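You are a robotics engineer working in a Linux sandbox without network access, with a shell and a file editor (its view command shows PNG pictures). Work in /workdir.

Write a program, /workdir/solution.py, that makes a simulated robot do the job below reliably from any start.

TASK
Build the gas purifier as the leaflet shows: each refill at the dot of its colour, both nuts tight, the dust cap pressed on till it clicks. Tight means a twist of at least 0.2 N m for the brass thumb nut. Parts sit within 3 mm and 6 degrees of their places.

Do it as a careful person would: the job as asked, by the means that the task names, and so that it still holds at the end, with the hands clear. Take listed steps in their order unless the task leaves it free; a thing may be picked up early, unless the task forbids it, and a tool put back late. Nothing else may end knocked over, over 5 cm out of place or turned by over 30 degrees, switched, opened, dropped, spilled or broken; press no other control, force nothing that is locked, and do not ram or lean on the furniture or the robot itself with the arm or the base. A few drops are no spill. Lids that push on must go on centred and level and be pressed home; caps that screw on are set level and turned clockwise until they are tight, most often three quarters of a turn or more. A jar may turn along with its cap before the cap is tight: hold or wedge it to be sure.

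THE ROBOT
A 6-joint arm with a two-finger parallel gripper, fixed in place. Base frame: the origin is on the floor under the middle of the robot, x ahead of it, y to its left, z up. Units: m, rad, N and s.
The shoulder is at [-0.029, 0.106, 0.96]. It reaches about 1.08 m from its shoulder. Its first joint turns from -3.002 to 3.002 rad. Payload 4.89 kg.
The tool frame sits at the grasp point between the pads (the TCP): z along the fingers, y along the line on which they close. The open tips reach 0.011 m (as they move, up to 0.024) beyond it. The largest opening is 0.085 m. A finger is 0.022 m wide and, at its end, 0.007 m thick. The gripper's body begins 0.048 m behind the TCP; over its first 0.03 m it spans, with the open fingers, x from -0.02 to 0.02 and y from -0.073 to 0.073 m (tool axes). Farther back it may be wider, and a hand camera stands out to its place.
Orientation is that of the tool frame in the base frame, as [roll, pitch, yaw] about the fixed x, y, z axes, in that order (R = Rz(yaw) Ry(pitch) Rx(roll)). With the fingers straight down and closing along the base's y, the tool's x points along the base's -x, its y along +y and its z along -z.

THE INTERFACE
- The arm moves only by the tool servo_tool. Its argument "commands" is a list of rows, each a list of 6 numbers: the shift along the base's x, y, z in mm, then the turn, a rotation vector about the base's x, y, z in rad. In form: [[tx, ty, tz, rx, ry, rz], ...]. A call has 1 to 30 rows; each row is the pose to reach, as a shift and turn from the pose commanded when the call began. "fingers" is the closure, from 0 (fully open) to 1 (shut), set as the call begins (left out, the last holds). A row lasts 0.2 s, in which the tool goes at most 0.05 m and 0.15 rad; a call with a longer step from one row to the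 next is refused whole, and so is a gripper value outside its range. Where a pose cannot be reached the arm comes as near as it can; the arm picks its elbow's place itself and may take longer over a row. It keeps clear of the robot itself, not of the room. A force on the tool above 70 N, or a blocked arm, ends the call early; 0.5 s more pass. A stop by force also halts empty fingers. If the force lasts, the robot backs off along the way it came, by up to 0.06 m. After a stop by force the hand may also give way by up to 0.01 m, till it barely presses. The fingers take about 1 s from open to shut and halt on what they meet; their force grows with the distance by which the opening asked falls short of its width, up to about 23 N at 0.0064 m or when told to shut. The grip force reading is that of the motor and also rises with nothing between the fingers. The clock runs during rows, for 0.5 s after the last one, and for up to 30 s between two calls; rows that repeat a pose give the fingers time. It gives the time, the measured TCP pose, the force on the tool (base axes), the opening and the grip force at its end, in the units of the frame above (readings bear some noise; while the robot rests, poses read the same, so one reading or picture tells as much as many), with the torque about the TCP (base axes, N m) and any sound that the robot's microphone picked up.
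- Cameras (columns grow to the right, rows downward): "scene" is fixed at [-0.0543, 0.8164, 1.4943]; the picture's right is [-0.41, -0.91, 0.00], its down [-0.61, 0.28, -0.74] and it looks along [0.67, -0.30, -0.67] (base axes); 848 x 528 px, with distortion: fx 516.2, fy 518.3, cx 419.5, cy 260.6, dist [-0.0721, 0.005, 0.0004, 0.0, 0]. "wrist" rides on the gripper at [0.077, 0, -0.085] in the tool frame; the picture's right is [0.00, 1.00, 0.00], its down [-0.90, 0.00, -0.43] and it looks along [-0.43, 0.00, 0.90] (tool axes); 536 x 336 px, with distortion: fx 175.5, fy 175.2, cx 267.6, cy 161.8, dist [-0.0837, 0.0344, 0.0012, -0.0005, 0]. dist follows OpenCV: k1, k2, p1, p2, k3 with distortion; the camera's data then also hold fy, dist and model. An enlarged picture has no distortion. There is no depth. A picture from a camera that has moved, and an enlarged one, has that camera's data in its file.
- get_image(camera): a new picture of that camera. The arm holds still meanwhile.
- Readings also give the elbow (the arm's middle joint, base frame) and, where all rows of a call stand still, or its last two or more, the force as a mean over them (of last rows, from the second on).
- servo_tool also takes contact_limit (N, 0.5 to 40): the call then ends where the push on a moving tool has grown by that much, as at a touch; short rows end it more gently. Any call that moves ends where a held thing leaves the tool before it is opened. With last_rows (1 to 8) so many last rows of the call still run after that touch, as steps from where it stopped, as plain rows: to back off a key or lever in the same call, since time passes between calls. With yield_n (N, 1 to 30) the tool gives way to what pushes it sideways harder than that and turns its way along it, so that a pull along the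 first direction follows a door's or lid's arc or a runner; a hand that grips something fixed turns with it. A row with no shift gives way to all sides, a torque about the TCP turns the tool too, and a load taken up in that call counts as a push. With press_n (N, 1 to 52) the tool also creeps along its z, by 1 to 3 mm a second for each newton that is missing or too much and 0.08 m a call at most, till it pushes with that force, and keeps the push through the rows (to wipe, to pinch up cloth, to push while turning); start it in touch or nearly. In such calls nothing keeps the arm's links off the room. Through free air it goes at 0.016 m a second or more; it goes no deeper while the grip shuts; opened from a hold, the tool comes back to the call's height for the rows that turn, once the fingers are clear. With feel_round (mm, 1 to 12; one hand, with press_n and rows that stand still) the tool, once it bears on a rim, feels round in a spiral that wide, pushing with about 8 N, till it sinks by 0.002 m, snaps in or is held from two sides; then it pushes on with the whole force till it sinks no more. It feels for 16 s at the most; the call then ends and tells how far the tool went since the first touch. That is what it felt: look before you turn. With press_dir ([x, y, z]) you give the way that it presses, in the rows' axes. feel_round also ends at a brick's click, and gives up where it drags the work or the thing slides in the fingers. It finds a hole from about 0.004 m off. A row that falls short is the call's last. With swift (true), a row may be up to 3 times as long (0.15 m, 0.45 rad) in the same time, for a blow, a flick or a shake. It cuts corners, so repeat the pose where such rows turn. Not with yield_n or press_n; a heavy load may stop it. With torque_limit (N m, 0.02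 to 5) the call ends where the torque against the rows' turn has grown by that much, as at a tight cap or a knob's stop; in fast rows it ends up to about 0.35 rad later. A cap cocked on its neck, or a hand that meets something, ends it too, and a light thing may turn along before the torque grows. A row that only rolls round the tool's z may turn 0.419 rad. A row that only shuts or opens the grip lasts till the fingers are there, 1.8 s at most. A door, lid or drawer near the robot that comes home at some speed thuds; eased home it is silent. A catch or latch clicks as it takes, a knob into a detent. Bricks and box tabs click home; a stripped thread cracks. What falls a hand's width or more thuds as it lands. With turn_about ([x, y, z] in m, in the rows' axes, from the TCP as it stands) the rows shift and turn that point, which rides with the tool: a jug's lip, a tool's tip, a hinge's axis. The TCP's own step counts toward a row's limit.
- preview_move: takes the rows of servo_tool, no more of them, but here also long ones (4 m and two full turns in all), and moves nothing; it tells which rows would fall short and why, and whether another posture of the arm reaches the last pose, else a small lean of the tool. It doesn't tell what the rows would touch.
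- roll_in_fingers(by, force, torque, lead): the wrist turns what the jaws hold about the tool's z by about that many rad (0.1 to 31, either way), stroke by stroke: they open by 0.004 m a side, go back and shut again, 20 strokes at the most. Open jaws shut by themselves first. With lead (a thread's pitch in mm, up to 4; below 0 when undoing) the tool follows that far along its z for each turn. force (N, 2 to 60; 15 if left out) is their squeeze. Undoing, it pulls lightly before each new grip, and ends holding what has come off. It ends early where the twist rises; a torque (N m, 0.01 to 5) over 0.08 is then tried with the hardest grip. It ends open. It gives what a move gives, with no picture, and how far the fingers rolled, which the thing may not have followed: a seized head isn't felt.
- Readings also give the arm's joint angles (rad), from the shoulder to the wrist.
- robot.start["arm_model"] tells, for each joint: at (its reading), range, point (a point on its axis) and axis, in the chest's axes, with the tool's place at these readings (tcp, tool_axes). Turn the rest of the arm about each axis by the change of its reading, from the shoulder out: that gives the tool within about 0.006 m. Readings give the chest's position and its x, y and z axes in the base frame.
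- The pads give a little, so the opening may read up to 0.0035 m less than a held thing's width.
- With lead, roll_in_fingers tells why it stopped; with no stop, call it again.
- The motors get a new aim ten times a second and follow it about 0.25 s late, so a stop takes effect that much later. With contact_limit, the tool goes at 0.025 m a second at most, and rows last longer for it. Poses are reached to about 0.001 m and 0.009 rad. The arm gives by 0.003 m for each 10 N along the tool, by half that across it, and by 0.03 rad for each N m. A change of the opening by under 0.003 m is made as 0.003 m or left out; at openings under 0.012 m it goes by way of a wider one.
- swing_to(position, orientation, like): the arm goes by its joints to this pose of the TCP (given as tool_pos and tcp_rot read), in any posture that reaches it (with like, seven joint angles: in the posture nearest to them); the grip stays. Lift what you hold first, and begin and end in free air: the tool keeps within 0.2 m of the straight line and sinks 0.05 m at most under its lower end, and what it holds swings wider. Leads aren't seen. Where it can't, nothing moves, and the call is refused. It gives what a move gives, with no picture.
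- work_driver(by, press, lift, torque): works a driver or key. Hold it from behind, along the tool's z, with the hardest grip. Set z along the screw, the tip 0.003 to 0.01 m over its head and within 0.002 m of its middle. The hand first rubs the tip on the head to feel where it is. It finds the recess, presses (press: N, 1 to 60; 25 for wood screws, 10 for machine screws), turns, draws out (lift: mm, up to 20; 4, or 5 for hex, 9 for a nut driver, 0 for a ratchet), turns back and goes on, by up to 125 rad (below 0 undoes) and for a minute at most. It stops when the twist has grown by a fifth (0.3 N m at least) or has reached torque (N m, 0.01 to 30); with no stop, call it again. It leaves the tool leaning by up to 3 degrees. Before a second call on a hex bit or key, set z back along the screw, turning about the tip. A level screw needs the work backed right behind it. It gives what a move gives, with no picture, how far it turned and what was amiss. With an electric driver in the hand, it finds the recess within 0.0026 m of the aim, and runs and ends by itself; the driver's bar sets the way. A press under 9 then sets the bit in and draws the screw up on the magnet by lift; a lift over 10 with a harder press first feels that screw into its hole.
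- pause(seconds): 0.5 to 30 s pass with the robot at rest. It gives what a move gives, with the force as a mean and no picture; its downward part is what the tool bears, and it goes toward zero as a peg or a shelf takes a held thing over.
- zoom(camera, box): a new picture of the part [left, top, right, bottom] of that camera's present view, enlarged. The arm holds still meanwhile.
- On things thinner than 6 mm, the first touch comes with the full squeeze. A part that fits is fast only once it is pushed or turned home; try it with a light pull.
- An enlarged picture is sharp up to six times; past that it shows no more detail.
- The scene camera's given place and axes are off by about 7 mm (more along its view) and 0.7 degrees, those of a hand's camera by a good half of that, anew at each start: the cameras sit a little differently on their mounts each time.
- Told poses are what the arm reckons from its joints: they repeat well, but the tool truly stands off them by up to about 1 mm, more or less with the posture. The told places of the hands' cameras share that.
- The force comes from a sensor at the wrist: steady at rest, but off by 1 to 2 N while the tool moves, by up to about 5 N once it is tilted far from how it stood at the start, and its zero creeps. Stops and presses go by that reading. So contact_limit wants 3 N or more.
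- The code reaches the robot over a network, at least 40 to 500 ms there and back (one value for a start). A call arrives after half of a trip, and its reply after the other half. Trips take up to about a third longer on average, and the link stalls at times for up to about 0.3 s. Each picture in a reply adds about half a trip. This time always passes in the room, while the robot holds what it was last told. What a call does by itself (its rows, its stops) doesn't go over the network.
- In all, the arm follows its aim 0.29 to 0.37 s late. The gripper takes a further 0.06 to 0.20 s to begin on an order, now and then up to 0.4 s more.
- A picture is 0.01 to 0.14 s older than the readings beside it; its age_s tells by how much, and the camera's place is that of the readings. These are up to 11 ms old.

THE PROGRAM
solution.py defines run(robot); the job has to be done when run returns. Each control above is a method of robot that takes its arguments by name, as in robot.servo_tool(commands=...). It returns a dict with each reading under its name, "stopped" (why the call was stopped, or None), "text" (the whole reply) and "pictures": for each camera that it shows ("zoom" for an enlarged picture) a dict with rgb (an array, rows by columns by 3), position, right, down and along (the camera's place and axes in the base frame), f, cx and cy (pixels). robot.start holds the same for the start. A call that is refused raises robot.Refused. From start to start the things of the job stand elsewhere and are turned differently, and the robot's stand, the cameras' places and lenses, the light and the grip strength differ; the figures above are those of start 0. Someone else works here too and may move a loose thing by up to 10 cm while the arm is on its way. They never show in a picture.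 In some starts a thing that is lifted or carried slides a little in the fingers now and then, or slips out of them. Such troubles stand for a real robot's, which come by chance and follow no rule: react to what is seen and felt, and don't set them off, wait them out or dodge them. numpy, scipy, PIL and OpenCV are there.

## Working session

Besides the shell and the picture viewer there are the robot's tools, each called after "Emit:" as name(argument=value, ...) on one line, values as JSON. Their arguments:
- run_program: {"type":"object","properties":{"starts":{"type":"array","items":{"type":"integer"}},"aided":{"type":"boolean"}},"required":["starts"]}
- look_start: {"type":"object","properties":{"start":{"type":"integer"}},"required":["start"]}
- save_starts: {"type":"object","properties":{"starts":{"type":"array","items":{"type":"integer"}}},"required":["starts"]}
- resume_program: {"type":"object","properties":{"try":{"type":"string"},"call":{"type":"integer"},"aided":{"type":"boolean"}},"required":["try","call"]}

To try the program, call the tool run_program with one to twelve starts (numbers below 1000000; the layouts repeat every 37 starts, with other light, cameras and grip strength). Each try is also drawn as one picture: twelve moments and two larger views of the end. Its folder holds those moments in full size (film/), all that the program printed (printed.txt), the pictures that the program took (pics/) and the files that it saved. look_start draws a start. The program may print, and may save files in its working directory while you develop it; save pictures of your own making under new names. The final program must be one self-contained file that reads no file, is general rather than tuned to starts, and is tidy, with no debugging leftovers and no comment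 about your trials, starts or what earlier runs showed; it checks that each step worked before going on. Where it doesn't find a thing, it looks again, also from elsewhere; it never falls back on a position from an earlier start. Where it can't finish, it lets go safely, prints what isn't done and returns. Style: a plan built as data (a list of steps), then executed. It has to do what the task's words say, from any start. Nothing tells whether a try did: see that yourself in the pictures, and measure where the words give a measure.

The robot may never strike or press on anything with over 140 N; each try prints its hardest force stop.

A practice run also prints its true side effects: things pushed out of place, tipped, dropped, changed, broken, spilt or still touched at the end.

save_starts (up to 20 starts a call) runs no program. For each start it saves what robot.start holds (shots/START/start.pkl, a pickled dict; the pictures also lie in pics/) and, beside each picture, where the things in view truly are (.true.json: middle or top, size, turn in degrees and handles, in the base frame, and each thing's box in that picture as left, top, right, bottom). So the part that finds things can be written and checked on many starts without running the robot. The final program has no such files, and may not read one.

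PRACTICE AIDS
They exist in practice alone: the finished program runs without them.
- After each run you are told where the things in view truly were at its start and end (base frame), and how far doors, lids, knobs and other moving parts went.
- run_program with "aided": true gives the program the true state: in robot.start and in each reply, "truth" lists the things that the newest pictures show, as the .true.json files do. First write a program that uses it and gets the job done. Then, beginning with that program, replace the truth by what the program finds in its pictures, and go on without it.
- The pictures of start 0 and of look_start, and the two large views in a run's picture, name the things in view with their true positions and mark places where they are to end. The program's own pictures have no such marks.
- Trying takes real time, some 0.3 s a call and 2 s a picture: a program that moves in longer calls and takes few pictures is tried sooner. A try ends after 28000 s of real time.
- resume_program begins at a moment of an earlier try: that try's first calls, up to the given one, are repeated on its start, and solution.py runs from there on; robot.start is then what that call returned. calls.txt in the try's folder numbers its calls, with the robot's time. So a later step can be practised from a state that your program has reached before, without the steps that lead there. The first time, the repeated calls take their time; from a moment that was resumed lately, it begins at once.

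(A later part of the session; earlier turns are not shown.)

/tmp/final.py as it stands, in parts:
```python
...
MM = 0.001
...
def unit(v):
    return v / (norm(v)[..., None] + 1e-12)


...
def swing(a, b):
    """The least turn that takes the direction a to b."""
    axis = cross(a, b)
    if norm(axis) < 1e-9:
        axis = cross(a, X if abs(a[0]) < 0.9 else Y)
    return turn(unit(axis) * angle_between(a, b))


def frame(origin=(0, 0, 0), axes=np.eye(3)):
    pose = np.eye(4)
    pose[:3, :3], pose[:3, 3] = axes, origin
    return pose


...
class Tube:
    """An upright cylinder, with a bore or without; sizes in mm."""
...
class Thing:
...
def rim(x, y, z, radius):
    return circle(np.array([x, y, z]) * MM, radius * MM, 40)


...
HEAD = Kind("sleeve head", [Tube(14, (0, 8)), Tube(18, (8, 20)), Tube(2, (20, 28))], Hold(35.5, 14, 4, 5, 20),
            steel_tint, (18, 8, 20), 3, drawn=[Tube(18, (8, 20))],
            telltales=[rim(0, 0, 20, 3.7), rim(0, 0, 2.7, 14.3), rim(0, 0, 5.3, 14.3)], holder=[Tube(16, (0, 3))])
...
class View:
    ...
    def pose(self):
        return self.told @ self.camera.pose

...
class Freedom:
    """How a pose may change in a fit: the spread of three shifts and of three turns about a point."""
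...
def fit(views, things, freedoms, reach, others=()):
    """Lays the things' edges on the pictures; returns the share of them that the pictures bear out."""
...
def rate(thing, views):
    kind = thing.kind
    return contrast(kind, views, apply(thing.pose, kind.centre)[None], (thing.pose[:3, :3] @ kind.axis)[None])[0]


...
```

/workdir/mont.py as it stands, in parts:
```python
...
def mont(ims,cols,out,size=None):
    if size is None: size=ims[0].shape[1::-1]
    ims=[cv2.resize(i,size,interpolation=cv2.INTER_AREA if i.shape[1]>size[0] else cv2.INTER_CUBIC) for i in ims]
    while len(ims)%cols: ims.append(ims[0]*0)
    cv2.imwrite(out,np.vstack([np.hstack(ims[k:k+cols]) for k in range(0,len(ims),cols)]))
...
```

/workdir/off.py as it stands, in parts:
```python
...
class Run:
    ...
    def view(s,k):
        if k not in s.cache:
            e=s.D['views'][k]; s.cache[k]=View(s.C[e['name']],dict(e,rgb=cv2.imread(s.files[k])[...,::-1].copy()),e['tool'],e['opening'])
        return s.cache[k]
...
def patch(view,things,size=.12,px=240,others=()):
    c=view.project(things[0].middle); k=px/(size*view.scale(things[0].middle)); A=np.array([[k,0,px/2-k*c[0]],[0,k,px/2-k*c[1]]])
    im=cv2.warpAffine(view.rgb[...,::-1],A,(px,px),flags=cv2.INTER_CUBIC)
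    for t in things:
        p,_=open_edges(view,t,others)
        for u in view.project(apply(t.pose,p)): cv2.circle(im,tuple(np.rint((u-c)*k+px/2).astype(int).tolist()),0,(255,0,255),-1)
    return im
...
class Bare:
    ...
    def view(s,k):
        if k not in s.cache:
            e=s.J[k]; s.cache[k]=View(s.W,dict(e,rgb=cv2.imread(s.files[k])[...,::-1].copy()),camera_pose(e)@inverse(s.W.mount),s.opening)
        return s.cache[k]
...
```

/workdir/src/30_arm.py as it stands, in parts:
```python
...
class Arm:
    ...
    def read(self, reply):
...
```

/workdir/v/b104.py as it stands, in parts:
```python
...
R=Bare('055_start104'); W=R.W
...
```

View /workdir/v/a.png

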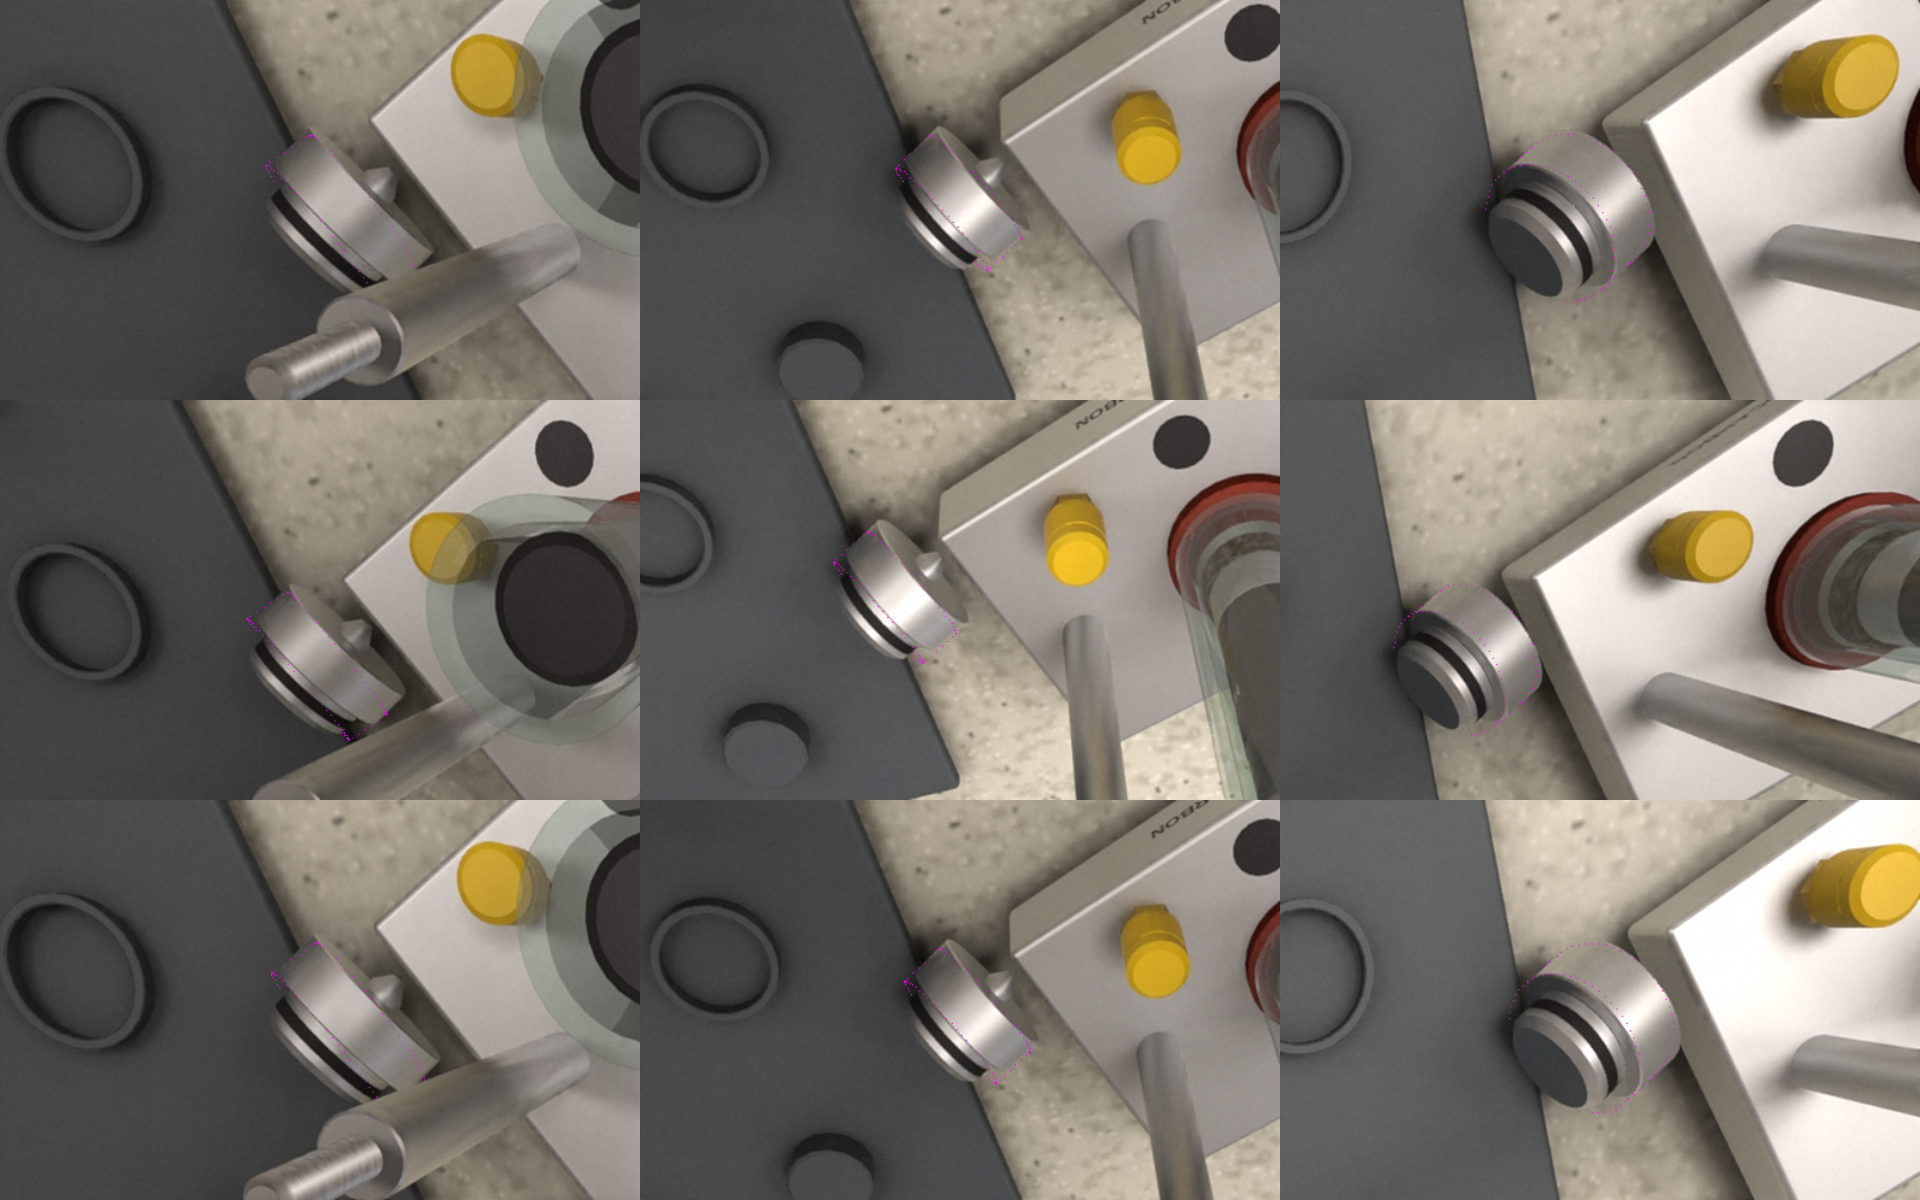

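```bash
cd /workdir; cat > v/t.py <<'E'
exec(open('/workdir/v/b104.py').read())
C=np.array([.785,.356,.769]); ims=[]
rng=np.random.default_rng(0)
for ks in (208,386):
    vs=[R.view(k) for k in range(ks,ks+3)]
    res=[]
    for n in range(40):
        ax=swing(Z,unit(np.array([-.81,.46,-.37])+rng.normal(size=3)*.1))
        T=Thing(HEAD,frame(C+rng.normal(size=3)*2.5*MM-ax@HEAD.centre,ax))
        for _ in range(2): s=fit(vs,[T],[Freedom(T,(3*MM,)*3+(.1,.1,0),T.middle,turn_axes=T.pose[:3,:3])],3.5*MM,now)
        res.append((s,T))
    res.sort(key=lambda p:-p[0])
    for s,T in res[:14:2]: print(ks,round(s,2),np.round((T.middle-C)/MM,1),np.round(T.pose[:3,2],2),round(rate(T,vs),2))
    print(np.round([s for s,_ in res],2))
    T=res[0][1]; K=replace(HEAD,drawn=[Tube(18,(8,20))],marks=HEAD.telltales+[rim(0,0,0,13)])
    ims+=[patch(v,[Thing(K,T.pose)],.07,640,now) for v in vs]
mont(ims,3,'v/a.png')
E
timeout 550 python3 v/t.py
```

```text
cal 1.0 [0.66710565 0.45498334 0.83863902]
208 0.52 [-0.6 -0.7 -1.3] [-0.9   0.37 -0.24] 0.51
208 0.51 [-0.6 -0.7 -1.3] [-0.9   0.37 -0.24] 0.51
208 0.49 [-0.6 -0.7 -1.3] [-0.89  0.38 -0.24] 0.51
208 0.48 [ 0.4 -1.2 -0.9] [-0.87  0.39 -0.31] 0.62
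208 0.47 [ 0.5 -1.2 -0.9] [-0.87  0.39 -0.31] 0.62
208 0.46 [ 0.9 -1.3 -0.6] [-0.85  0.41 -0.34] 0.59
208 0.45 [ 1.  -1.3 -0.4] [-0.84  0.42 -0.34] 0.57
[0.52 0.51 0.51 0.5  0.49 0.49 0.48 0.47 0.47 0.46 0.46 0.45 0.45 0.45
 0.44 0.44 0.44 0.44 0.42 0.4  0.35 0.3  0.3  0.3  0.29 0.29 0.27 0.26
 0.26 0.23 0.22 0.22 0.2  0.2  0.19 0.18 0.17 0.17 0.15 0.13]
386 0.62 [-0.6 -0.4 -1.4] [-0.89  0.39 -0.22] 0.44
386 0.6 [-0.7 -0.7 -1.2] [-0.9   0.38 -0.22] 0.42
386 0.43 [ 0.9 -1.4 -0.2] [-0.85  0.41 -0.32] 0.6
386 0.43 [ 0.5 -1.1 -1.3] [-0.86  0.39 -0.32] 0.7
386 0.43 [ 1.  -1.2 -1. ] [-0.84  0.42 -0.34] 0.65
386 0.42 [ 1.  -1.2 -1.1] [-0.85  0.41 -0.34] 0.66
386 0.42 [ 0.9 -1.2 -1.1] [-0.85  0.41 -0.34] 0.66
[0.62 0.6  0.6  0.43 0.43 0.43 0.43 0.43 0.43 0.42 0.42 0.42 0.42 0.42
 0.42 0.42 0.41 0.41 0.4  0.37 0.36 0.35 0.35 0.34 0.33 0.32 0.31 0.27
 0.26 0.25 0.23 0.22 0.21 0.2  0.2  0.19 0.19 0.19 0.18 0.16]
```

View /workdir/v/a.png

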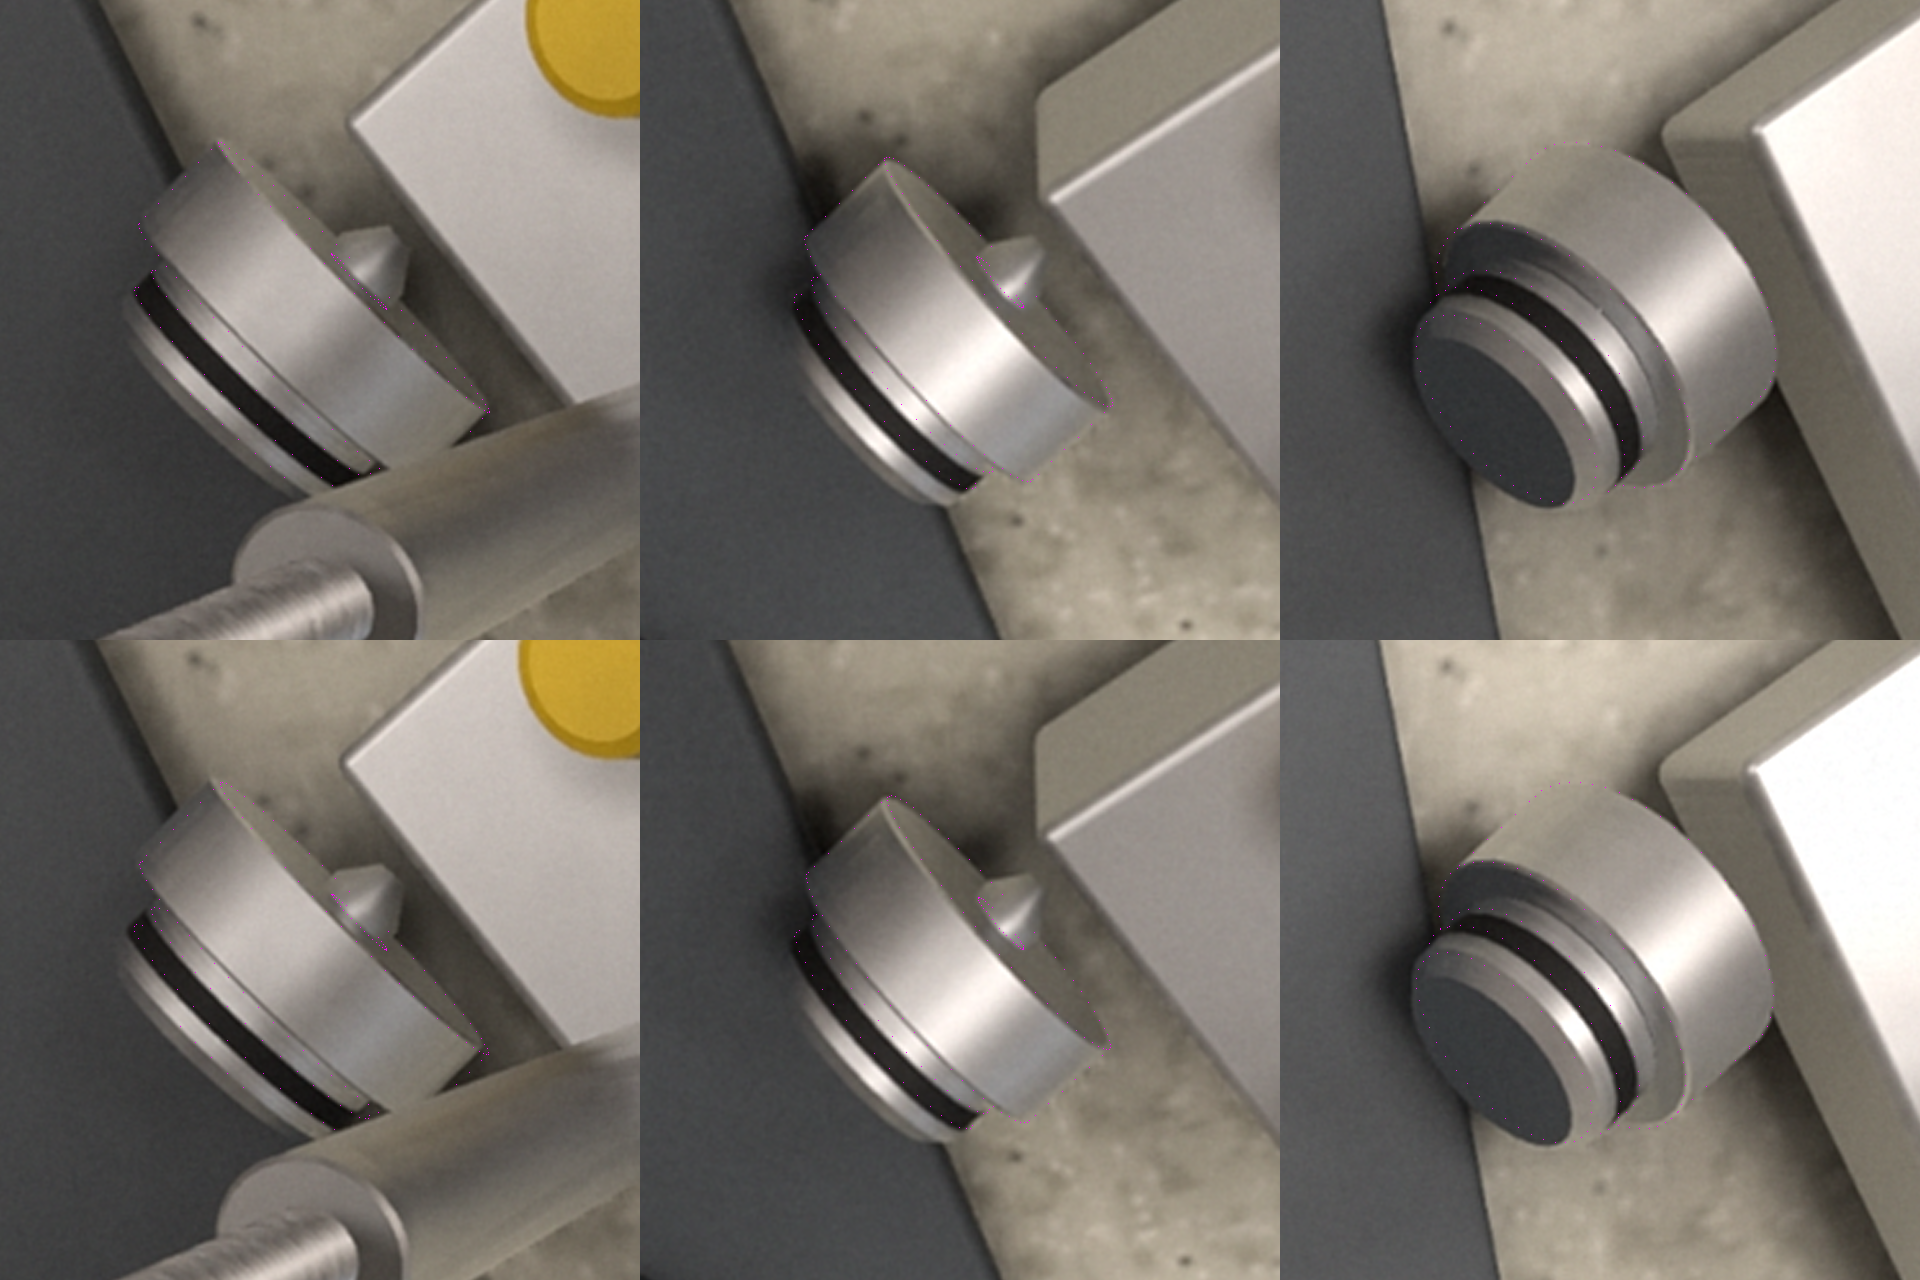

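```bash
cd /workdir; ls; wc -l src/*.py final_v1.py; cat v/nov.py; cat v/b104.py
```

```text
build.sh
dev.sh
final_v1.py
g.py
lg.sh
m1.py
m2.py
m3.py
maps
mont.py
mz.py
off.py
pics
rect.py
runs
seq.py
shots
show.py
sm.sh
solution.py
src
src_old31
src_old38
src_old47
src_old48
src_old53
start0
strip.py
t1.py
v
   196 src/10_geometry.py
   167 src/20_things.py
   164 src/30_arm.py
   124 src/40_views.py
   118 src/45_fitting.py
   305 src/50_planning.py
    99 src/55_depth.py
    34 src/60_finding.py
   217 src/62_search.py
   248 src/65_scout.py
   251 src/70_handler.py
   315 src/75_builder.py
    24 src/80_plan.py
    14 src/90_run.py
    66 src/dev_aided.py
    34 src/dev_ckpt.py
    39 src/dev_collect.py
     2 src/dev_layout.py
    22 src/dev_log.py
    20 src/dev_run.py
    37 src/dev_survey.py
    55 src/dev_x.py
    45 src/explore_lib.py
  2230 final_v1.py
  4826 total
def silhouette(view, solids):
    """1 on the pixels that these solids cover; each is given by its corners."""
    mask = np.zeros(view.rgb.shape[:2], np.uint8)
    for corners in solids:
        corners = corners[apply(inverse(view.pose), corners)[:, 2] > 5 * MM]
        if len(corners) > 2:
            cv2.fillConvexPoly(mask, cv2.convexHull(np.clip(view.project(corners), -9999, 9999).astype(np.int32)), 1)
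    return cv2.dilate(mask, np.ones((9, 9), np.uint8))

def novelty(view, former, parts):
    pixels = np.stack(np.meshgrid(*map(np.arange, view.size)), -1)
    there = former.project(view.eye + SWEEP_HEIGHT * view.rays(pixels))
    step = cv2.GaussianBlur(view.logs - pick_pixels(former.logs, there), (0, 0), 1.5)
    red, green, blue = cv2.split(step - np.median(step, (0, 1)).astype(np.float32))
    size = np.sqrt(green ** 2 + 16 * ((red - green) ** 2 + (blue - green) ** 2))
    return (ramp(size, 0.1, 0.3) * former.shows(there) * (1 - silhouette(view, [part.corners for part in parts]))).astype(np.float32)

def seeds2(kind, views, chart, known, highest, image_of):
    radius = kind.body[0] * MM
    heights = np.arange(min(radius, kind.centre[2]), kind.centre[2] + highest, 12 * MM)
    maps = []
    for height in heights:
        agreed = chart.agreed(views, image_of, height)
        width = (radius if kind.round else 3 * radius) / chart.cell
        maps.append(cv2.GaussianBlur(agreed, (0, 0), 0.7 * width) - cv2.GaussianBlur(agreed, (0, 0), 1.6 * width))
    best, level = np.max(maps, 0), np.argmax(maps, 0)
    rows, columns = np.nonzero((best == ndimage.maximum_filter(best, int(2 * width) + 1)) & (best > 0.02))
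    order = np.argsort(-best[rows, columns])
    return [(seed,s) for seed,s in zip(chart.point(rows, columns, heights[level[rows, columns]])[order],best[rows,columns][order])
            if all(thing.kind.distance(apply(inverse(thing.pose), seed)) > 3 * MM for thing in known)],best
exec(open('/workdir/off.py').read()); exec(open('/workdir/v/nov.py').read())
R=Bare('055_start104'); W=R.W
cal=[R.view(k) for k in range(2,7)]; W.balance(R.view(1).rgb)
base=Thing(BASE,sight_base(R.view(1)),True)
seen=[(v,v.project(apply(p,DOTS[:2]))) for v,p in zip(cal,map(sight_base,cal)) if p is not None]
fr=lambda:[Freedom(W,(0.005,)*3+(0.01,)*3,np.zeros(3)),Freedom(base,(0.02,0.02,0.02,0,0,0.1),base.middle)]
solve(lambda: np.concatenate([(v.project(apply(base.pose,DOTS[:2]))-at).ravel() for v,at in seen]),fr(),np.zeros(10),lambda m:1/(1+(m/5)**2),6)
print('cal',fit(cal,[base],fr(),1.5*MM),base.middle)
ref=[R.view(k) for k in range(7,21)]; W.balance(*[v.rgb for v in ref]); R.cache={}; ref=[R.view(k) for k in range(7,21)]
top=base.pose[2,3]-MM; c=np.r_[base.middle[:2],top]; zone=frame(c,axes_from(cross(c-R.arm.linkage.root,Z),Z)); chart=Chart(zone,(.62,.33))
try: old=[Thing(kind_of(n),p) for n,p in pickle.load(open('/tmp/old104.pkl','rb'))]
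except FileNotFoundError:
    old=[base]
    for kind,count in STOCK: old+=[t for _,t in find_parts(kind,count,ref,chart,old)[:count]]
    pickle.dump([(t.kind.name,t.pose) for t in old],open('/tmp/old104.pkl','wb'))
built=[Thing(s.kind,base.pose@frame(np.array(s.seat)*MM),True) for s in PLAN[:15]]
now=[base]+built+[t for t in old if t.kind in (BAR,NUT)]
```

```bash
cd /workdir; cat src/62_search.py; cat src/65_scout.py
```

```text
def outline(kind, centres, axes, eye):
    """Points a little inside and a little outside the tinted body's outline, for many poses at once."""
    radius, half = kind.body[0] * MM, (kind.body[2] - kind.body[1]) / 2 * MM
    sight = unit(centres - eye)
    side = unit(cross(axes, sight) + 1e-6)
    along = cross(sight, side)
    angle = np.linspace(0, 2 * np.pi, 14, False) + np.pi / 14
    rungs = np.linspace(-0.8, 0.8, int(half / (9 * MM)))
    cos = np.r_[np.cos(angle), 0 * rungs, 0 * rungs][:, None]
    sin = np.r_[np.sin(angle), np.ones_like(rungs), -np.ones_like(rungs)][:, None]
    ends = np.r_[np.sign(np.cos(angle)), rungs, rungs][:, None]
    squash = np.abs((axes * sight).sum(1))[:, None, None] * kind.round
    spine = centres[:, None] + half * ends * axes[:, None]
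    border = spine + radius * (squash * cos * along[:, None] + sin * side[:, None])
    outward = unit(cos * along[:, None] + squash * sin * side[:, None] + (cos == 0) * sin * side[:, None])
    inside = [border - 2.5 * MM * outward]
    if kind is not RING:
        inside.append(0.5 * inside[0] + 0.5 * (0.3 * centres[:, None] + 0.7 * spine))
    return np.concatenate(inside, 1), border + 3 * MM * outward - kind.skirt * MM * (ends == -1) * axes[:, None]


def contrast(kind, views, centres, axes):
    """By how much the tint inside the outline exceeds that around it, as a mean over the views."""
    total, count = np.zeros(len(centres)), np.zeros(len(centres))
    for view in views:
        means, weight = [], 1
        for points in outline(kind, centres, axes, view.eye):
            pixels = view.project(points)
            shown = view.shows(pixels)
            means.append((pick_pixels(view.tint(kind.tint), pixels) * shown).sum(1) / (shown.sum(1) + 1e-6))
            weight = weight * ramp(shown.mean(1), 0.3, 0.9)
        total, count = total + weight * (means[0] - means[1]), count + weight
    return total / np.maximum(count, 1.2 if len(views) > 1 else 0.6)


def resting_poses(kind, values, top):
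    """Centres and axes for rows of (x, y, height of the lowest point, heading, tilt)."""
    axes = Rotation.from_euler("yz", values[:, [4, 3]]).as_matrix()
    sunk = (axes[:, 2] @ (kind.corners - kind.centre).T).min(1)
    return np.c_[values[:, :2], top + values[:, 2] - sunk], axes


def climb(kind, views, start, spread, top, highest):
    """Hill climbing on the contrast, by random tries that gather where the best ones lay."""
    chance, mean, shape = np.random.default_rng(0), np.array(start, float), np.diag(spread)
    for _ in range(3 * np.count_nonzero(spread) - 3):
        tries = mean + chance.normal(size=(70, len(shape))) @ shape
        tries[:, 2] = np.clip(tries[:, 2], 0, highest)
        centres, axes = resting_poses(kind, tries, top)
        scores = contrast(kind, views, centres, axes @ kind.axis)
        best = np.argsort(-scores)[:10]
        shape = np.r_[0.55 * shape, 0.27 * (tries[best] - mean)]
        mean = tries[best].mean(0)
    centres, axes = resting_poses(kind, mean[None], top)
    return scores[best].mean(), frame(centres[0] - axes[0] @ kind.centre, axes[0])


def end_for_end(kind, pose):
    return turned(pose, turn(np.pi * pose[:3, 1]), apply(pose, kind.centre))


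def guesses(kind, views, seed, top, highest, standing):
    """Poses near the seed that explain the tint: (contrast, pose, whether it rests flat)."""
    reach = 0.2 * min(kind.extent, 60 * MM) + 2 * MM

    def search(tilt, leeway, ceiling, headings):
        starts = np.array([(*(seed + along * MM * heading(yaw * DEG))[:2], ceiling / 2, yaw * DEG, tilt * DEG)
                           for yaw in headings for along in ([0] if kind.round else range(-100, 101, 10))])
        centres, axes = resting_poses(kind, starts, top)
        start = starts[np.argmax(contrast(kind, views, centres, axes @ kind.axis))]
        swivel = 0 if len(headings) == 1 else 0.2 if kind.round else 0.06
        spread = (reach, reach, ceiling / 3, swivel, leeway)
        return *climb(kind, views, start, spread, top, ceiling), not leeway

    around, low = range(0, 360, 15), highest - 6 * MM
    if not kind.round:
        return [search(0, 0.02, highest, range(0, 180, 5))] if standing else []
    if standing:
        return [search(0, 0, highest, [0])]
    found = [search(90, 0, low, around), search(60 if kind.height > 0.05 else 25, 0.3, low, around)]
    for score, pose, flat in found[:]:
        over = end_for_end(kind, pose)
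        if not kind.either_end and apply(over, kind.corners)[:, 2].min() > top - 4 * MM:
            found.append((score, over, flat))
    return found


def seeds(kind, views, chart, known, highest):
    """Points apart from the known things where the views agree on a patch of the kind's tint, the plainest first."""
    radius = kind.body[0] * MM
    heights = np.arange(min(radius, kind.centre[2]), kind.centre[2] + highest, 12 * MM)
    maps = []
    for height in heights:
        agreed = chart.agreed(views, lambda view: view.tint(kind.tint), height)
        width = (radius if kind.round else 3 * radius) / chart.cell
        maps.append(cv2.GaussianBlur(agreed, (0, 0), 0.7 * width) - cv2.GaussianBlur(agreed, (0, 0), 1.6 * width))
    best, level = np.max(maps, 0), np.argmax(maps, 0)
    rows, columns = np.nonzero((best == ndimage.maximum_filter(best, int(2 * width) + 1)) & (best > 0.03))
    order = np.argsort(-best[rows, columns])
    return [seed for seed in chart.point(rows, columns, heights[level[rows, columns]])[order]
            if all(thing.kind.distance(apply(inverse(thing.pose), seed)) > 3 * MM for thing in known)]


def hunches(kind, views, chart, known, highest=18 * MM):
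    return [Thing(kind, frame(seed - kind.centre)) for seed in seeds(kind, views, chart, known, highest)]


def sharpen(thing, views, others, flat, shift=3 * MM, lift=3 * MM, tilt=0.08):
    """Fits a thing's edges; returns the share of them that is borne out. Flat things keep their tilt."""
    if not thing.kind.round:
        turns, axes = (tilt / 4, tilt / 4, 0.04), thing.pose[:3, :3]
    elif flat:
        turns, axes = (0, 0, tilt * (abs(thing.pose[2, 2]) < 0.5)), np.eye(3)
    else:
        turns, axes = (tilt, tilt, 0), thing.pose[:3, :3]
    freedom = Freedom(thing, (shift, shift, lift, *turns), thing.middle, turn_axes=axes)
    return fit(views, [thing], [freedom], 2.5 * MM, others)


def overlap(a, b):
    """Whether the core of b lies partly within a."""
    core = b.kind.middle + (0.35 if b.kind.short else 0.7) * (b.kind.skin - b.kind.middle)
    return a.kind.distance(apply(inverse(a.pose) @ b.pose, core)).min() < 0


def rate(thing, views):
    kind = thing.kind
    return contrast(kind, views, apply(thing.pose, kind.centre)[None], (thing.pose[:3, :3] @ kind.axis)[None])[0]


def identify(kind, views, seed, known, top, highest):
    """The likeliest thing of the kind near the seed, and how sure it is: contrast and edges, up to 1 each."""
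    best, least = (0.0, None), 0.25
    for standing in True, False:
        options = guesses(kind, views, seed, top, highest, standing) if best[0] < 1.6 else []
        least = max([least, *(option[0] - 0.2 for option in options)])
        for score, pose, flat in options:
            if score >= least:
                thing = Thing(kind, pose)
                share = [sharpen(thing, views, known, flat) for _ in range(1 if flat else 3)][-1]
                sunk = max(top - thing.corners[:, 2].min() - 2 * MM, 0)
                sureness = rate(thing, views) + share - 0.15 * (kind.round and not flat) - 30 * sunk
                thing.note = (round(score, 2), round(share, 2), flat)
                best = max(best, (sureness, thing), key=lambda pair: pair[0])
    return best


def tumbled(thing, views, known):
    """How sure a short thing is, and the thing in that of its resting poses which its edges fit best."""
    kind, centre = thing.kind, apply(thing.pose, thing.kind.centre)

    def refined(pose, turns):
        trial = Thing(kind, pose)
        freedom = Freedom(trial, (3 * MM,) * 3 + (turns, turns, 0), centre, turn_axes=pose[:3, :3])
        return fit(views, [trial], [freedom], 3.5 * MM, known) + rate(trial, views) / 2 + 0.05 * (not turns), trial.pose

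    slants = [turn(yaw * DEG * Z) @ turn(tilt * DEG * Y)
              for tilt, step in ((0, 360), (20, 60), (42, 36), (65, 30), (90, 24))
              for yaw in range(0, 180 if tilt == 90 else 360, step)]
    poses = [frame(centre - axes @ kind.centre, axes) for axes in slants]
    level, tries = refined(poses[0], 0), [refined(thing.pose, 0.1)]
    if level[0] < max(tries[0][0], 1.15):
        tries += [refined(pose, 0.2) for pose in poses]
        for count in 6, 2:
            tries = [refined(pose, 0.1) for _, pose in sorted(tries, key=lambda pair: -pair[0])[:count]]
    sureness, pose = max(level, *tries, key=lambda pair: pair[0])
    best = Thing(kind, right_way_up(kind, pose, views, known) if kind.telltales else pose)
    return min(sureness, 1.5 * (sureness - rate(best, views) / 2)), best        # tint alone proves nothing


def refitted(thing, views, known):
    """The same for a long thing, which may lie the other way round or farther along, or be rolled on an edge."""
    kind, pose = thing.kind, thing.pose
    if kind.clear or kind.round and pose[2, 2] > np.cos(1 * DEG):
        return 1.0, thing
    if kind.round:
        starts = [shifted(end, slide * MM * pose[:3, 2])
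                  for slide in range(-9, 10, 3) for end in (pose, end_for_end(kind, pose))]
    else:
        starts = [turned(pose, turn(roll * DEG * pose[:3, 0]), thing.middle) for roll in (-35, -18, 0, 18, 35)]

    def refined(start):
        trial = Thing(kind, start)
        shares = [sharpen(trial, views, known, False, tilt=0.1 if kind.round else 0.3) for _ in range(3)]
        return shares[-1] + rate(trial, views) / 2, trial

    return max(map(refined, starts), key=lambda pair: pair[0])


def right_way_up(kind, pose, views, known):
    """The pose, or the same turned end for end, whichever the telltale edges speak for."""
    marked = replace(kind, drawn=[], marks=kind.telltales)

    def evidence(trial):
        found = [edges for view in views if (edges := find_edges(view, Thing(marked, trial), 1 * MM, known))]
        return 5 * trial[2, 2] + sum(np.sum(edges.weights * (np.abs(edges.misses()) < 2) - 0.35) for edges in found)

    over = end_for_end(kind, pose)
    log("ends", evidence(pose), evidence(over))
    return max(pose, over, key=evidence)


def find_parts(kind, count, views, chart, known, highest=18 * MM):
    """Things of the kind that are none of the known ones, the surest first, with how sure they are."""
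    found = []
    for seed in seeds(kind, views, chart, known, highest)[:count + 4]:
        near = [view for view in views if view.shows(view.project(seed))]
        sureness, thing = identify(kind, near, seed, known, chart.pose[2, 3], highest)
        if sureness > 0.7 and not any(overlap(other, thing) for other in known):
            rivals = [pair for pair in found if overlap(pair[1], thing)]
            if all(sureness > pair[0] for pair in rivals):
                found = [pair for pair in found if pair not in rivals] + [(sureness, thing)]
        if sum(pair[0] > 1.3 for pair in found) >= count:
            break
    return sorted(found, key=lambda pair: -pair[0])


# ---------------------------------------------------------------------------------------------
# Looking over the bench
# ---------------------------------------------------------------------------------------------

STOCK = ((BAR, 1), (RING, 3), (CAP, 1), (NUT, 2), (FRIT, 3), *((kind, 1) for kind in REFILLS), (HEAD, 3), (SLEEVE, 3))
SWEEP_HEIGHT, LOOK_HEIGHT = 0.42, 0.30
SWEEP_VARIATIONS = [frame(np.array([aside, -back, 0]) * MM, turn(slant * DEG * Z))
                    for aside, back, slant in ((0, 0, 0), (-30, 30, 5), (30, 30, -5))]
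NEAR, FAR = 25 * MM, 130 * MM       # how far around its last place a thing is sought


def padded(points, by):
    return np.concatenate([points + by * step for step in (X, -X, Y, -Y)])


class Scout:
    """Finds the base and the parts, and takes the arm about among them."""

    def __init__(self, robot):
        self.robot, self.arm = robot, Arm(robot)
        self.wrist, self.scene = Camera(self.arm, "wrist"), Camera(self.arm, "scene")
        self.bench = self.base = None
        self.variations = cycle(SWEEP_VARIATIONS)
        self.hunches = []                   # where parts that the last sweep has missed may be
        self.load = self.grip = None        # the part in the fingers, and the tool's pose in its frame

    def go(self, *way, **options):
        stopped = self.arm.move(*way, **options)
        if stopped:
            raise Trouble(stopped)

    def travel(self, tool, opening=None):
        self.go(*self.bench.route(self.arm.tool, tool, max(self.arm.opening, opening or 0), self.load, self.grip),
                opening=opening)

    def zone(self, point):
        """A frame at the point whose y leads away from the robot."""
        return frame(point, axes_from(cross(point - self.arm.linkage.root, Z), Z))

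    def station(self, zone, eye, tilt):
        """The tool's pose with its camera at a place in the zone, on the robot's side."""
        return self.wrist.tool_for(apply(zone, eye), bearing(-zone[:3, 1]), tilt)

    def rise_to(self, tool):
        """Goes to a pose high over the bench, and never lower on the way than it is."""
        self.go(shifted(self.arm.tool, max(tool[2, 3] - self.arm.tool[2, 3], 0) * Z), tool, rest=2)

    def sightings(self):
        """Pictures in which to seek the base: the scene camera's, then the hand's from along the bench."""
        tiles = [np.array([x, y]) for y in (0.5, 0.75, 0.25) for x in (0.5, 0.25, 0.75)]
        yield self.scene.crop(tiles[0], 1)
        for tile in tiles:
            yield self.scene.crop(tile, 0.5)
        root = self.arm.linkage.root
        ahead = bearing(apply(self.scene.mount, Z) - root)
        for aside in (0, 25, -25, 50, -50):
            zone = self.zone(root + 0.7 * heading(ahead + aside * DEG))
            self.rise_to(self.station(zone, (0, -0.08, 0.22), 0))
            for tile in tiles[0], tiles[6]:
                view = self.wrist.crop(tile, 0.5)
                self.wrist.balance(view.rgb)
                yield view

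    def calibrate(self, base):
        """Finds how the hand's camera sits and just where the base stands; tells whether five views agree on it."""
        self.base, self.wrist.pose, dot = base, np.eye(4), apply(base.pose, DOTS[1])
        home = bearing(self.arm.linkage.root - dot)
        tools = [frame(dot + 0.24 * Z, axes_from(heading(home + side * DEG), -Z)) for side in (110, 0, -110)]
        for side, lean in (home - 60 * DEG, 40 * DEG), (home + 40 * DEG, -2 * DEG):
            eye = dot + 0.36 * (np.sin(lean) * heading(side) + np.cos(lean) * Z)
            tools.append(self.wrist.tool_for(eye, side, lean - 25 * DEG))
        self.rise_to(tools[0])
        view = self.wrist.shoot(padded(apply(base.pose, DOTS), 0.09))
        self.wrist.balance(view.rgb)
        pose = sight_base(view)
        log("first", pose is not None, view=view)
        base.pose = base.pose if pose is None else pose
        views = []
        for tool in tools:
            self.go(tool, rest=2)
            views.append(self.wrist.shoot(padded(apply(base.pose, DOTS), 25 * MM)))
            log("calview", view=views[-1])
        seen = [(view, view.project(apply(pose, DOTS[:2])))
                for view, pose in zip(views, map(sight_base, views)) if pose is not None]
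        if len(seen) < 2:
            return False

        def freedoms():
            return [Freedom(self.wrist, (0.005,) * 3 + (0.01,) * 3, np.zeros(3)),
                    Freedom(base, (0.02, 0.02, 0.02, 0, 0, 0.1), base.middle)]

        solve(lambda: np.concatenate([(view.project(apply(base.pose, DOTS[:2])) - at).ravel() for view, at in seen]),
              freedoms(), np.zeros(10), lambda miss: 1 / (1 + (miss / 5) ** 2), 6)
        share = fit(views, [base], freedoms(), 1.5 * MM)
        log("cal", share, base.pose[2, 3] / MM, self.wrist.pose[:3, 3] / MM, turn_vector(self.wrist.pose[:3, :3]) / MM, view=views[0], things=[base])
        return share > 0.7

    def spot(self, kind, count, views, chart, highest=18 * MM):
        """Up to so many unmapped parts of the kind on the chart or, where some are missing, on the base's plate."""
        found = find_parts(kind, count, views, chart, self.bench.things, highest)[:count]
        if len(found) < count:
            plate = Chart(self.base.pose @ frame(np.array([0, ROW, PLATE - 1]) * MM), (0.15, 0.07))
            found += find_parts(kind, count - len(found), views, plate, self.bench.things + [part for _, part in found])
        log("spot", kind.name, [(round(s, 2), np.round(t.middle / MM), round(np.arccos(np.clip(t.pose[2, 2], -1, 1)) / DEG)) for s, t in found])
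        return [part for _, part in found[:count]]

    def sweep(self, highest=18 * MM):
        """Looks along the bench in two rows, and maps what stands on it and all the loose parts."""
        bench, near, far = self.bench, [], []
        zone = self.zone(np.r_[self.base.middle[:2], bench.top])
        track = zone @ next(self.variations)        # so that no sweep repeats the errors of the one before
        self.rise_to(self.station(track, (-0.4, -0.16, SWEEP_HEIGHT), 0))
        for along in np.linspace(-0.4, 0.4, 5):
            self.go(self.station(track, (along, -0.16, SWEEP_HEIGHT), 0))
            near.append(self.wrist.crop(np.array([0.5, 0.31]), 0.6))
            log("near", view=near[-1])
        for along in np.linspace(0.44, -0.44, 9):
            self.go(self.station(track, (along, -0.06, SWEEP_HEIGHT), 18 * DEG))
            far.append(self.wrist.crop(np.array([0.5, 0.38]), 0.55))
            log("far", view=far[-1])
        views, chart = near + far, Chart(zone, (0.62, 0.33))
        self.wrist.balance(*(view.rgb for view in views))
        bench.clutter = find_clutter(far, zone)
        bench.boards, bench.bare = find_boards(views, chart), find_bare(views, chart)
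        fixed, bench.things = [thing for thing in bench.things if thing.built_in], []
        for thing in fixed:
            bench.add(thing)
        for kind, count in STOCK:
            count -= sum(thing.kind is kind for thing in fixed)
            for part in self.spot(kind, count, views, chart, highest) if count else []:
                bench.add(part)
        self.hunches = [hunch for kind, count in STOCK if sum(thing.kind is kind for thing in bench.things) < count
                        for hunch in hunches(kind, views, chart, bench.things, highest)[:3]]
        bench.things.sort(key=lambda thing: (not thing.upright, norm(thing.middle - bench.linkage.root)))

    def survey(self):
        for view in self.sightings():
            pose = sight_base(view)
            log("sight", pose is not None, view=view)
            if pose is not None and self.calibrate(Thing(BASE, pose, built_in=True)):
                self.bench = Bench(self.arm.linkage, self.base.pose[2, 3] - 1 * MM)
                self.bench.add(self.base)
                return self.sweep()
        raise Trouble("the base is nowhere to be seen")

    def see_base(self, margin=15 * MM):
        """Takes up where the base stands now, with all that is built on it; tells whether its dots were seen."""
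        before = self.base.pose
        view = self.wrist.shoot(padded(apply(before, DOTS), margin))
        if self.load:
            self.load.pose = self.arm.tool @ inverse(self.grip)
        for pose in before, sight_base(view):
            if pose is None:
                continue
            ray = view.eye - apply(pose, DOTS[1])
            base = Thing(BASE, shifted(pose, ray * (before[2, 3] - pose[2, 3]) / ray[2]))
            freedom = Freedom(base, (3 * MM, 3 * MM, 0.5 * MM, 0, 0, 0.03), base.middle)
            share = fit([view], [base], [freedom], 2.5 * MM, [t for t in self.bench.things if t is not self.base])
            log("base", share, dots_shown(view, base.pose), (inverse(before) @ base.pose)[:3, 3] / MM, bearing((inverse(before) @ base.pose)[:3, 0]) / MM, view=view, things=[base])
            if share > 0.6 and np.median(dots_shown(view, base.pose)) > 0.4:
                for thing in self.bench.things:
                    if thing.built_in:
                        thing.pose = base.pose @ inverse(before) @ thing.pose
                self.base.pose = base.pose
                return True
        return False

    def follow_base(self):
        """Makes sure of the base; where it is not seen from here, looks from higher up and from other sides."""
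        if self.see_base():
            return
        dot = apply(self.base.pose, DOTS[1])
        past_bar = 0.16 if self.load and self.load.kind is BAR else 0
        for aside in (0, 50, -50, 110, -110):
            side = bearing(-self.base.pose[:3, 1]) + aside * DEG
            eye = dot + 0.44 * Z + 0.1 * heading(side) + past_bar * heading(side - np.copysign(np.pi / 2, aside))
            tool = self.wrist.tool_for(eye, side, 0)
            if self.bench.room(tool, self.arm.opening, self.bench.obstacles(self.load), AMPLE) >= AMPLE:
                self.travel(tool)
                if self.see_base(FAR) and self.see_base():
                    return
        raise Trouble("the base is not to be seen")

    def look_round(self, points):
        """Three pictures of the points, from well apart."""
        middle, views, obstacles = points.mean(0), [], self.bench.obstacles()
        zone = self.zone(np.r_[middle[:2], self.bench.top])
        first = np.sign(apply(inverse(zone), self.arm.tool[:3, 3])[0]) or 1
        for aside, back in (0.11 * first, 0.02), (0, 0.17), (-0.11 * first, 0.02):
            height = max(LOOK_HEIGHT, middle[2] - self.bench.top + 0.2)
            tools = (self.station(zone, (aside, -back - more, height + up),
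                                  max(np.arctan((back + more) / (height + up)) - 12 * DEG, 0))
                     for up in (0, 0.08) for more in (0, 0.05, -0.05, 0.1, -0.1, 0.15, 0.2))
            tool = next((t for t in tools if self.bench.room(t, FULL_OPENING, obstacles, AMPLE) >= AMPLE), None)
            if tool is not None:
                self.travel(tool, FULL_OPENING)
                views.append(self.wrist.shoot(points))
                log("round", view=views[-1])
        return views

    def leads(self, part, margin):
        """Strikes the part from the map and looks around its place; returns the pictures and what in them may be it."""
        kind, bench, radius = part.kind, self.bench, part.kind.extent + margin
        views = self.look_round(padded(part.corners, margin))
        bench.forget(part)
        if len(views) < 2:
            return views, []
        low = part.corners[:, 2].min()
        floor = low - 9 * MM if margin == NEAR and low > bench.top + 20 * MM else bench.top
        chart = Chart(frame(np.r_[part.middle[:2], floor]), (radius, radius))
        found = self.spot(kind, 1, views, chart)
        if kind.short:      # its tint may be faint
            found += [part] * (margin == NEAR) + hunches(kind, views, chart, bench.things + found)[:2]
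        return views, found

    def seek(self, part):
        """The part as it is now seen near its place on the map, which it replaces; or None."""
        views, leads = self.leads(part, NEAR)
        best, least = None, 0.7 if part.kind.short else 0.5
        for lead in leads:
            sureness, thing = (tumbled if part.kind.short else refitted)(lead, views, self.bench.things)
            log("tumbled", sureness, thing.middle / MM)
            if sureness > least and not any(overlap(other, thing) for other in self.bench.things):
                best, least = thing, sureness
            if least > 0.85:
                break
        if best:
            log("seek", part.kind.name, least, (best.middle - part.middle) / MM, (best.corners[:, 2].min() - self.bench.top) / MM, np.arccos(np.clip(best.pose[2, 2], -1, 1)) / DEG, view=views[1], things=[best])
            self.bench.add(best)
            self.bench.put_first(best)
        log("seek", part.kind.name, "not found", only=not best)
        return best

    def locate(self, kind, doubts):
        """A loose part of the kind, freshly seen from close by. The more doubts, the wider the first look."""
        for highest in (18 * MM, 36 * MM, None):
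            for known in self.bench.loose(kind) + [t for t in self.hunches if t.kind is kind] if doubts < 2 else []:
                part = None if doubts else self.seek(known)
                for lead in [] if part else self.leads(known, FAR)[1]:
                    part = part or self.seek(lead)
                if part:
                    return part
            if highest:
                self.sweep(36 * MM if doubts > 2 else highest)
                doubts = 0
        raise Trouble(f"no loose {kind.name} is to be seen")
```

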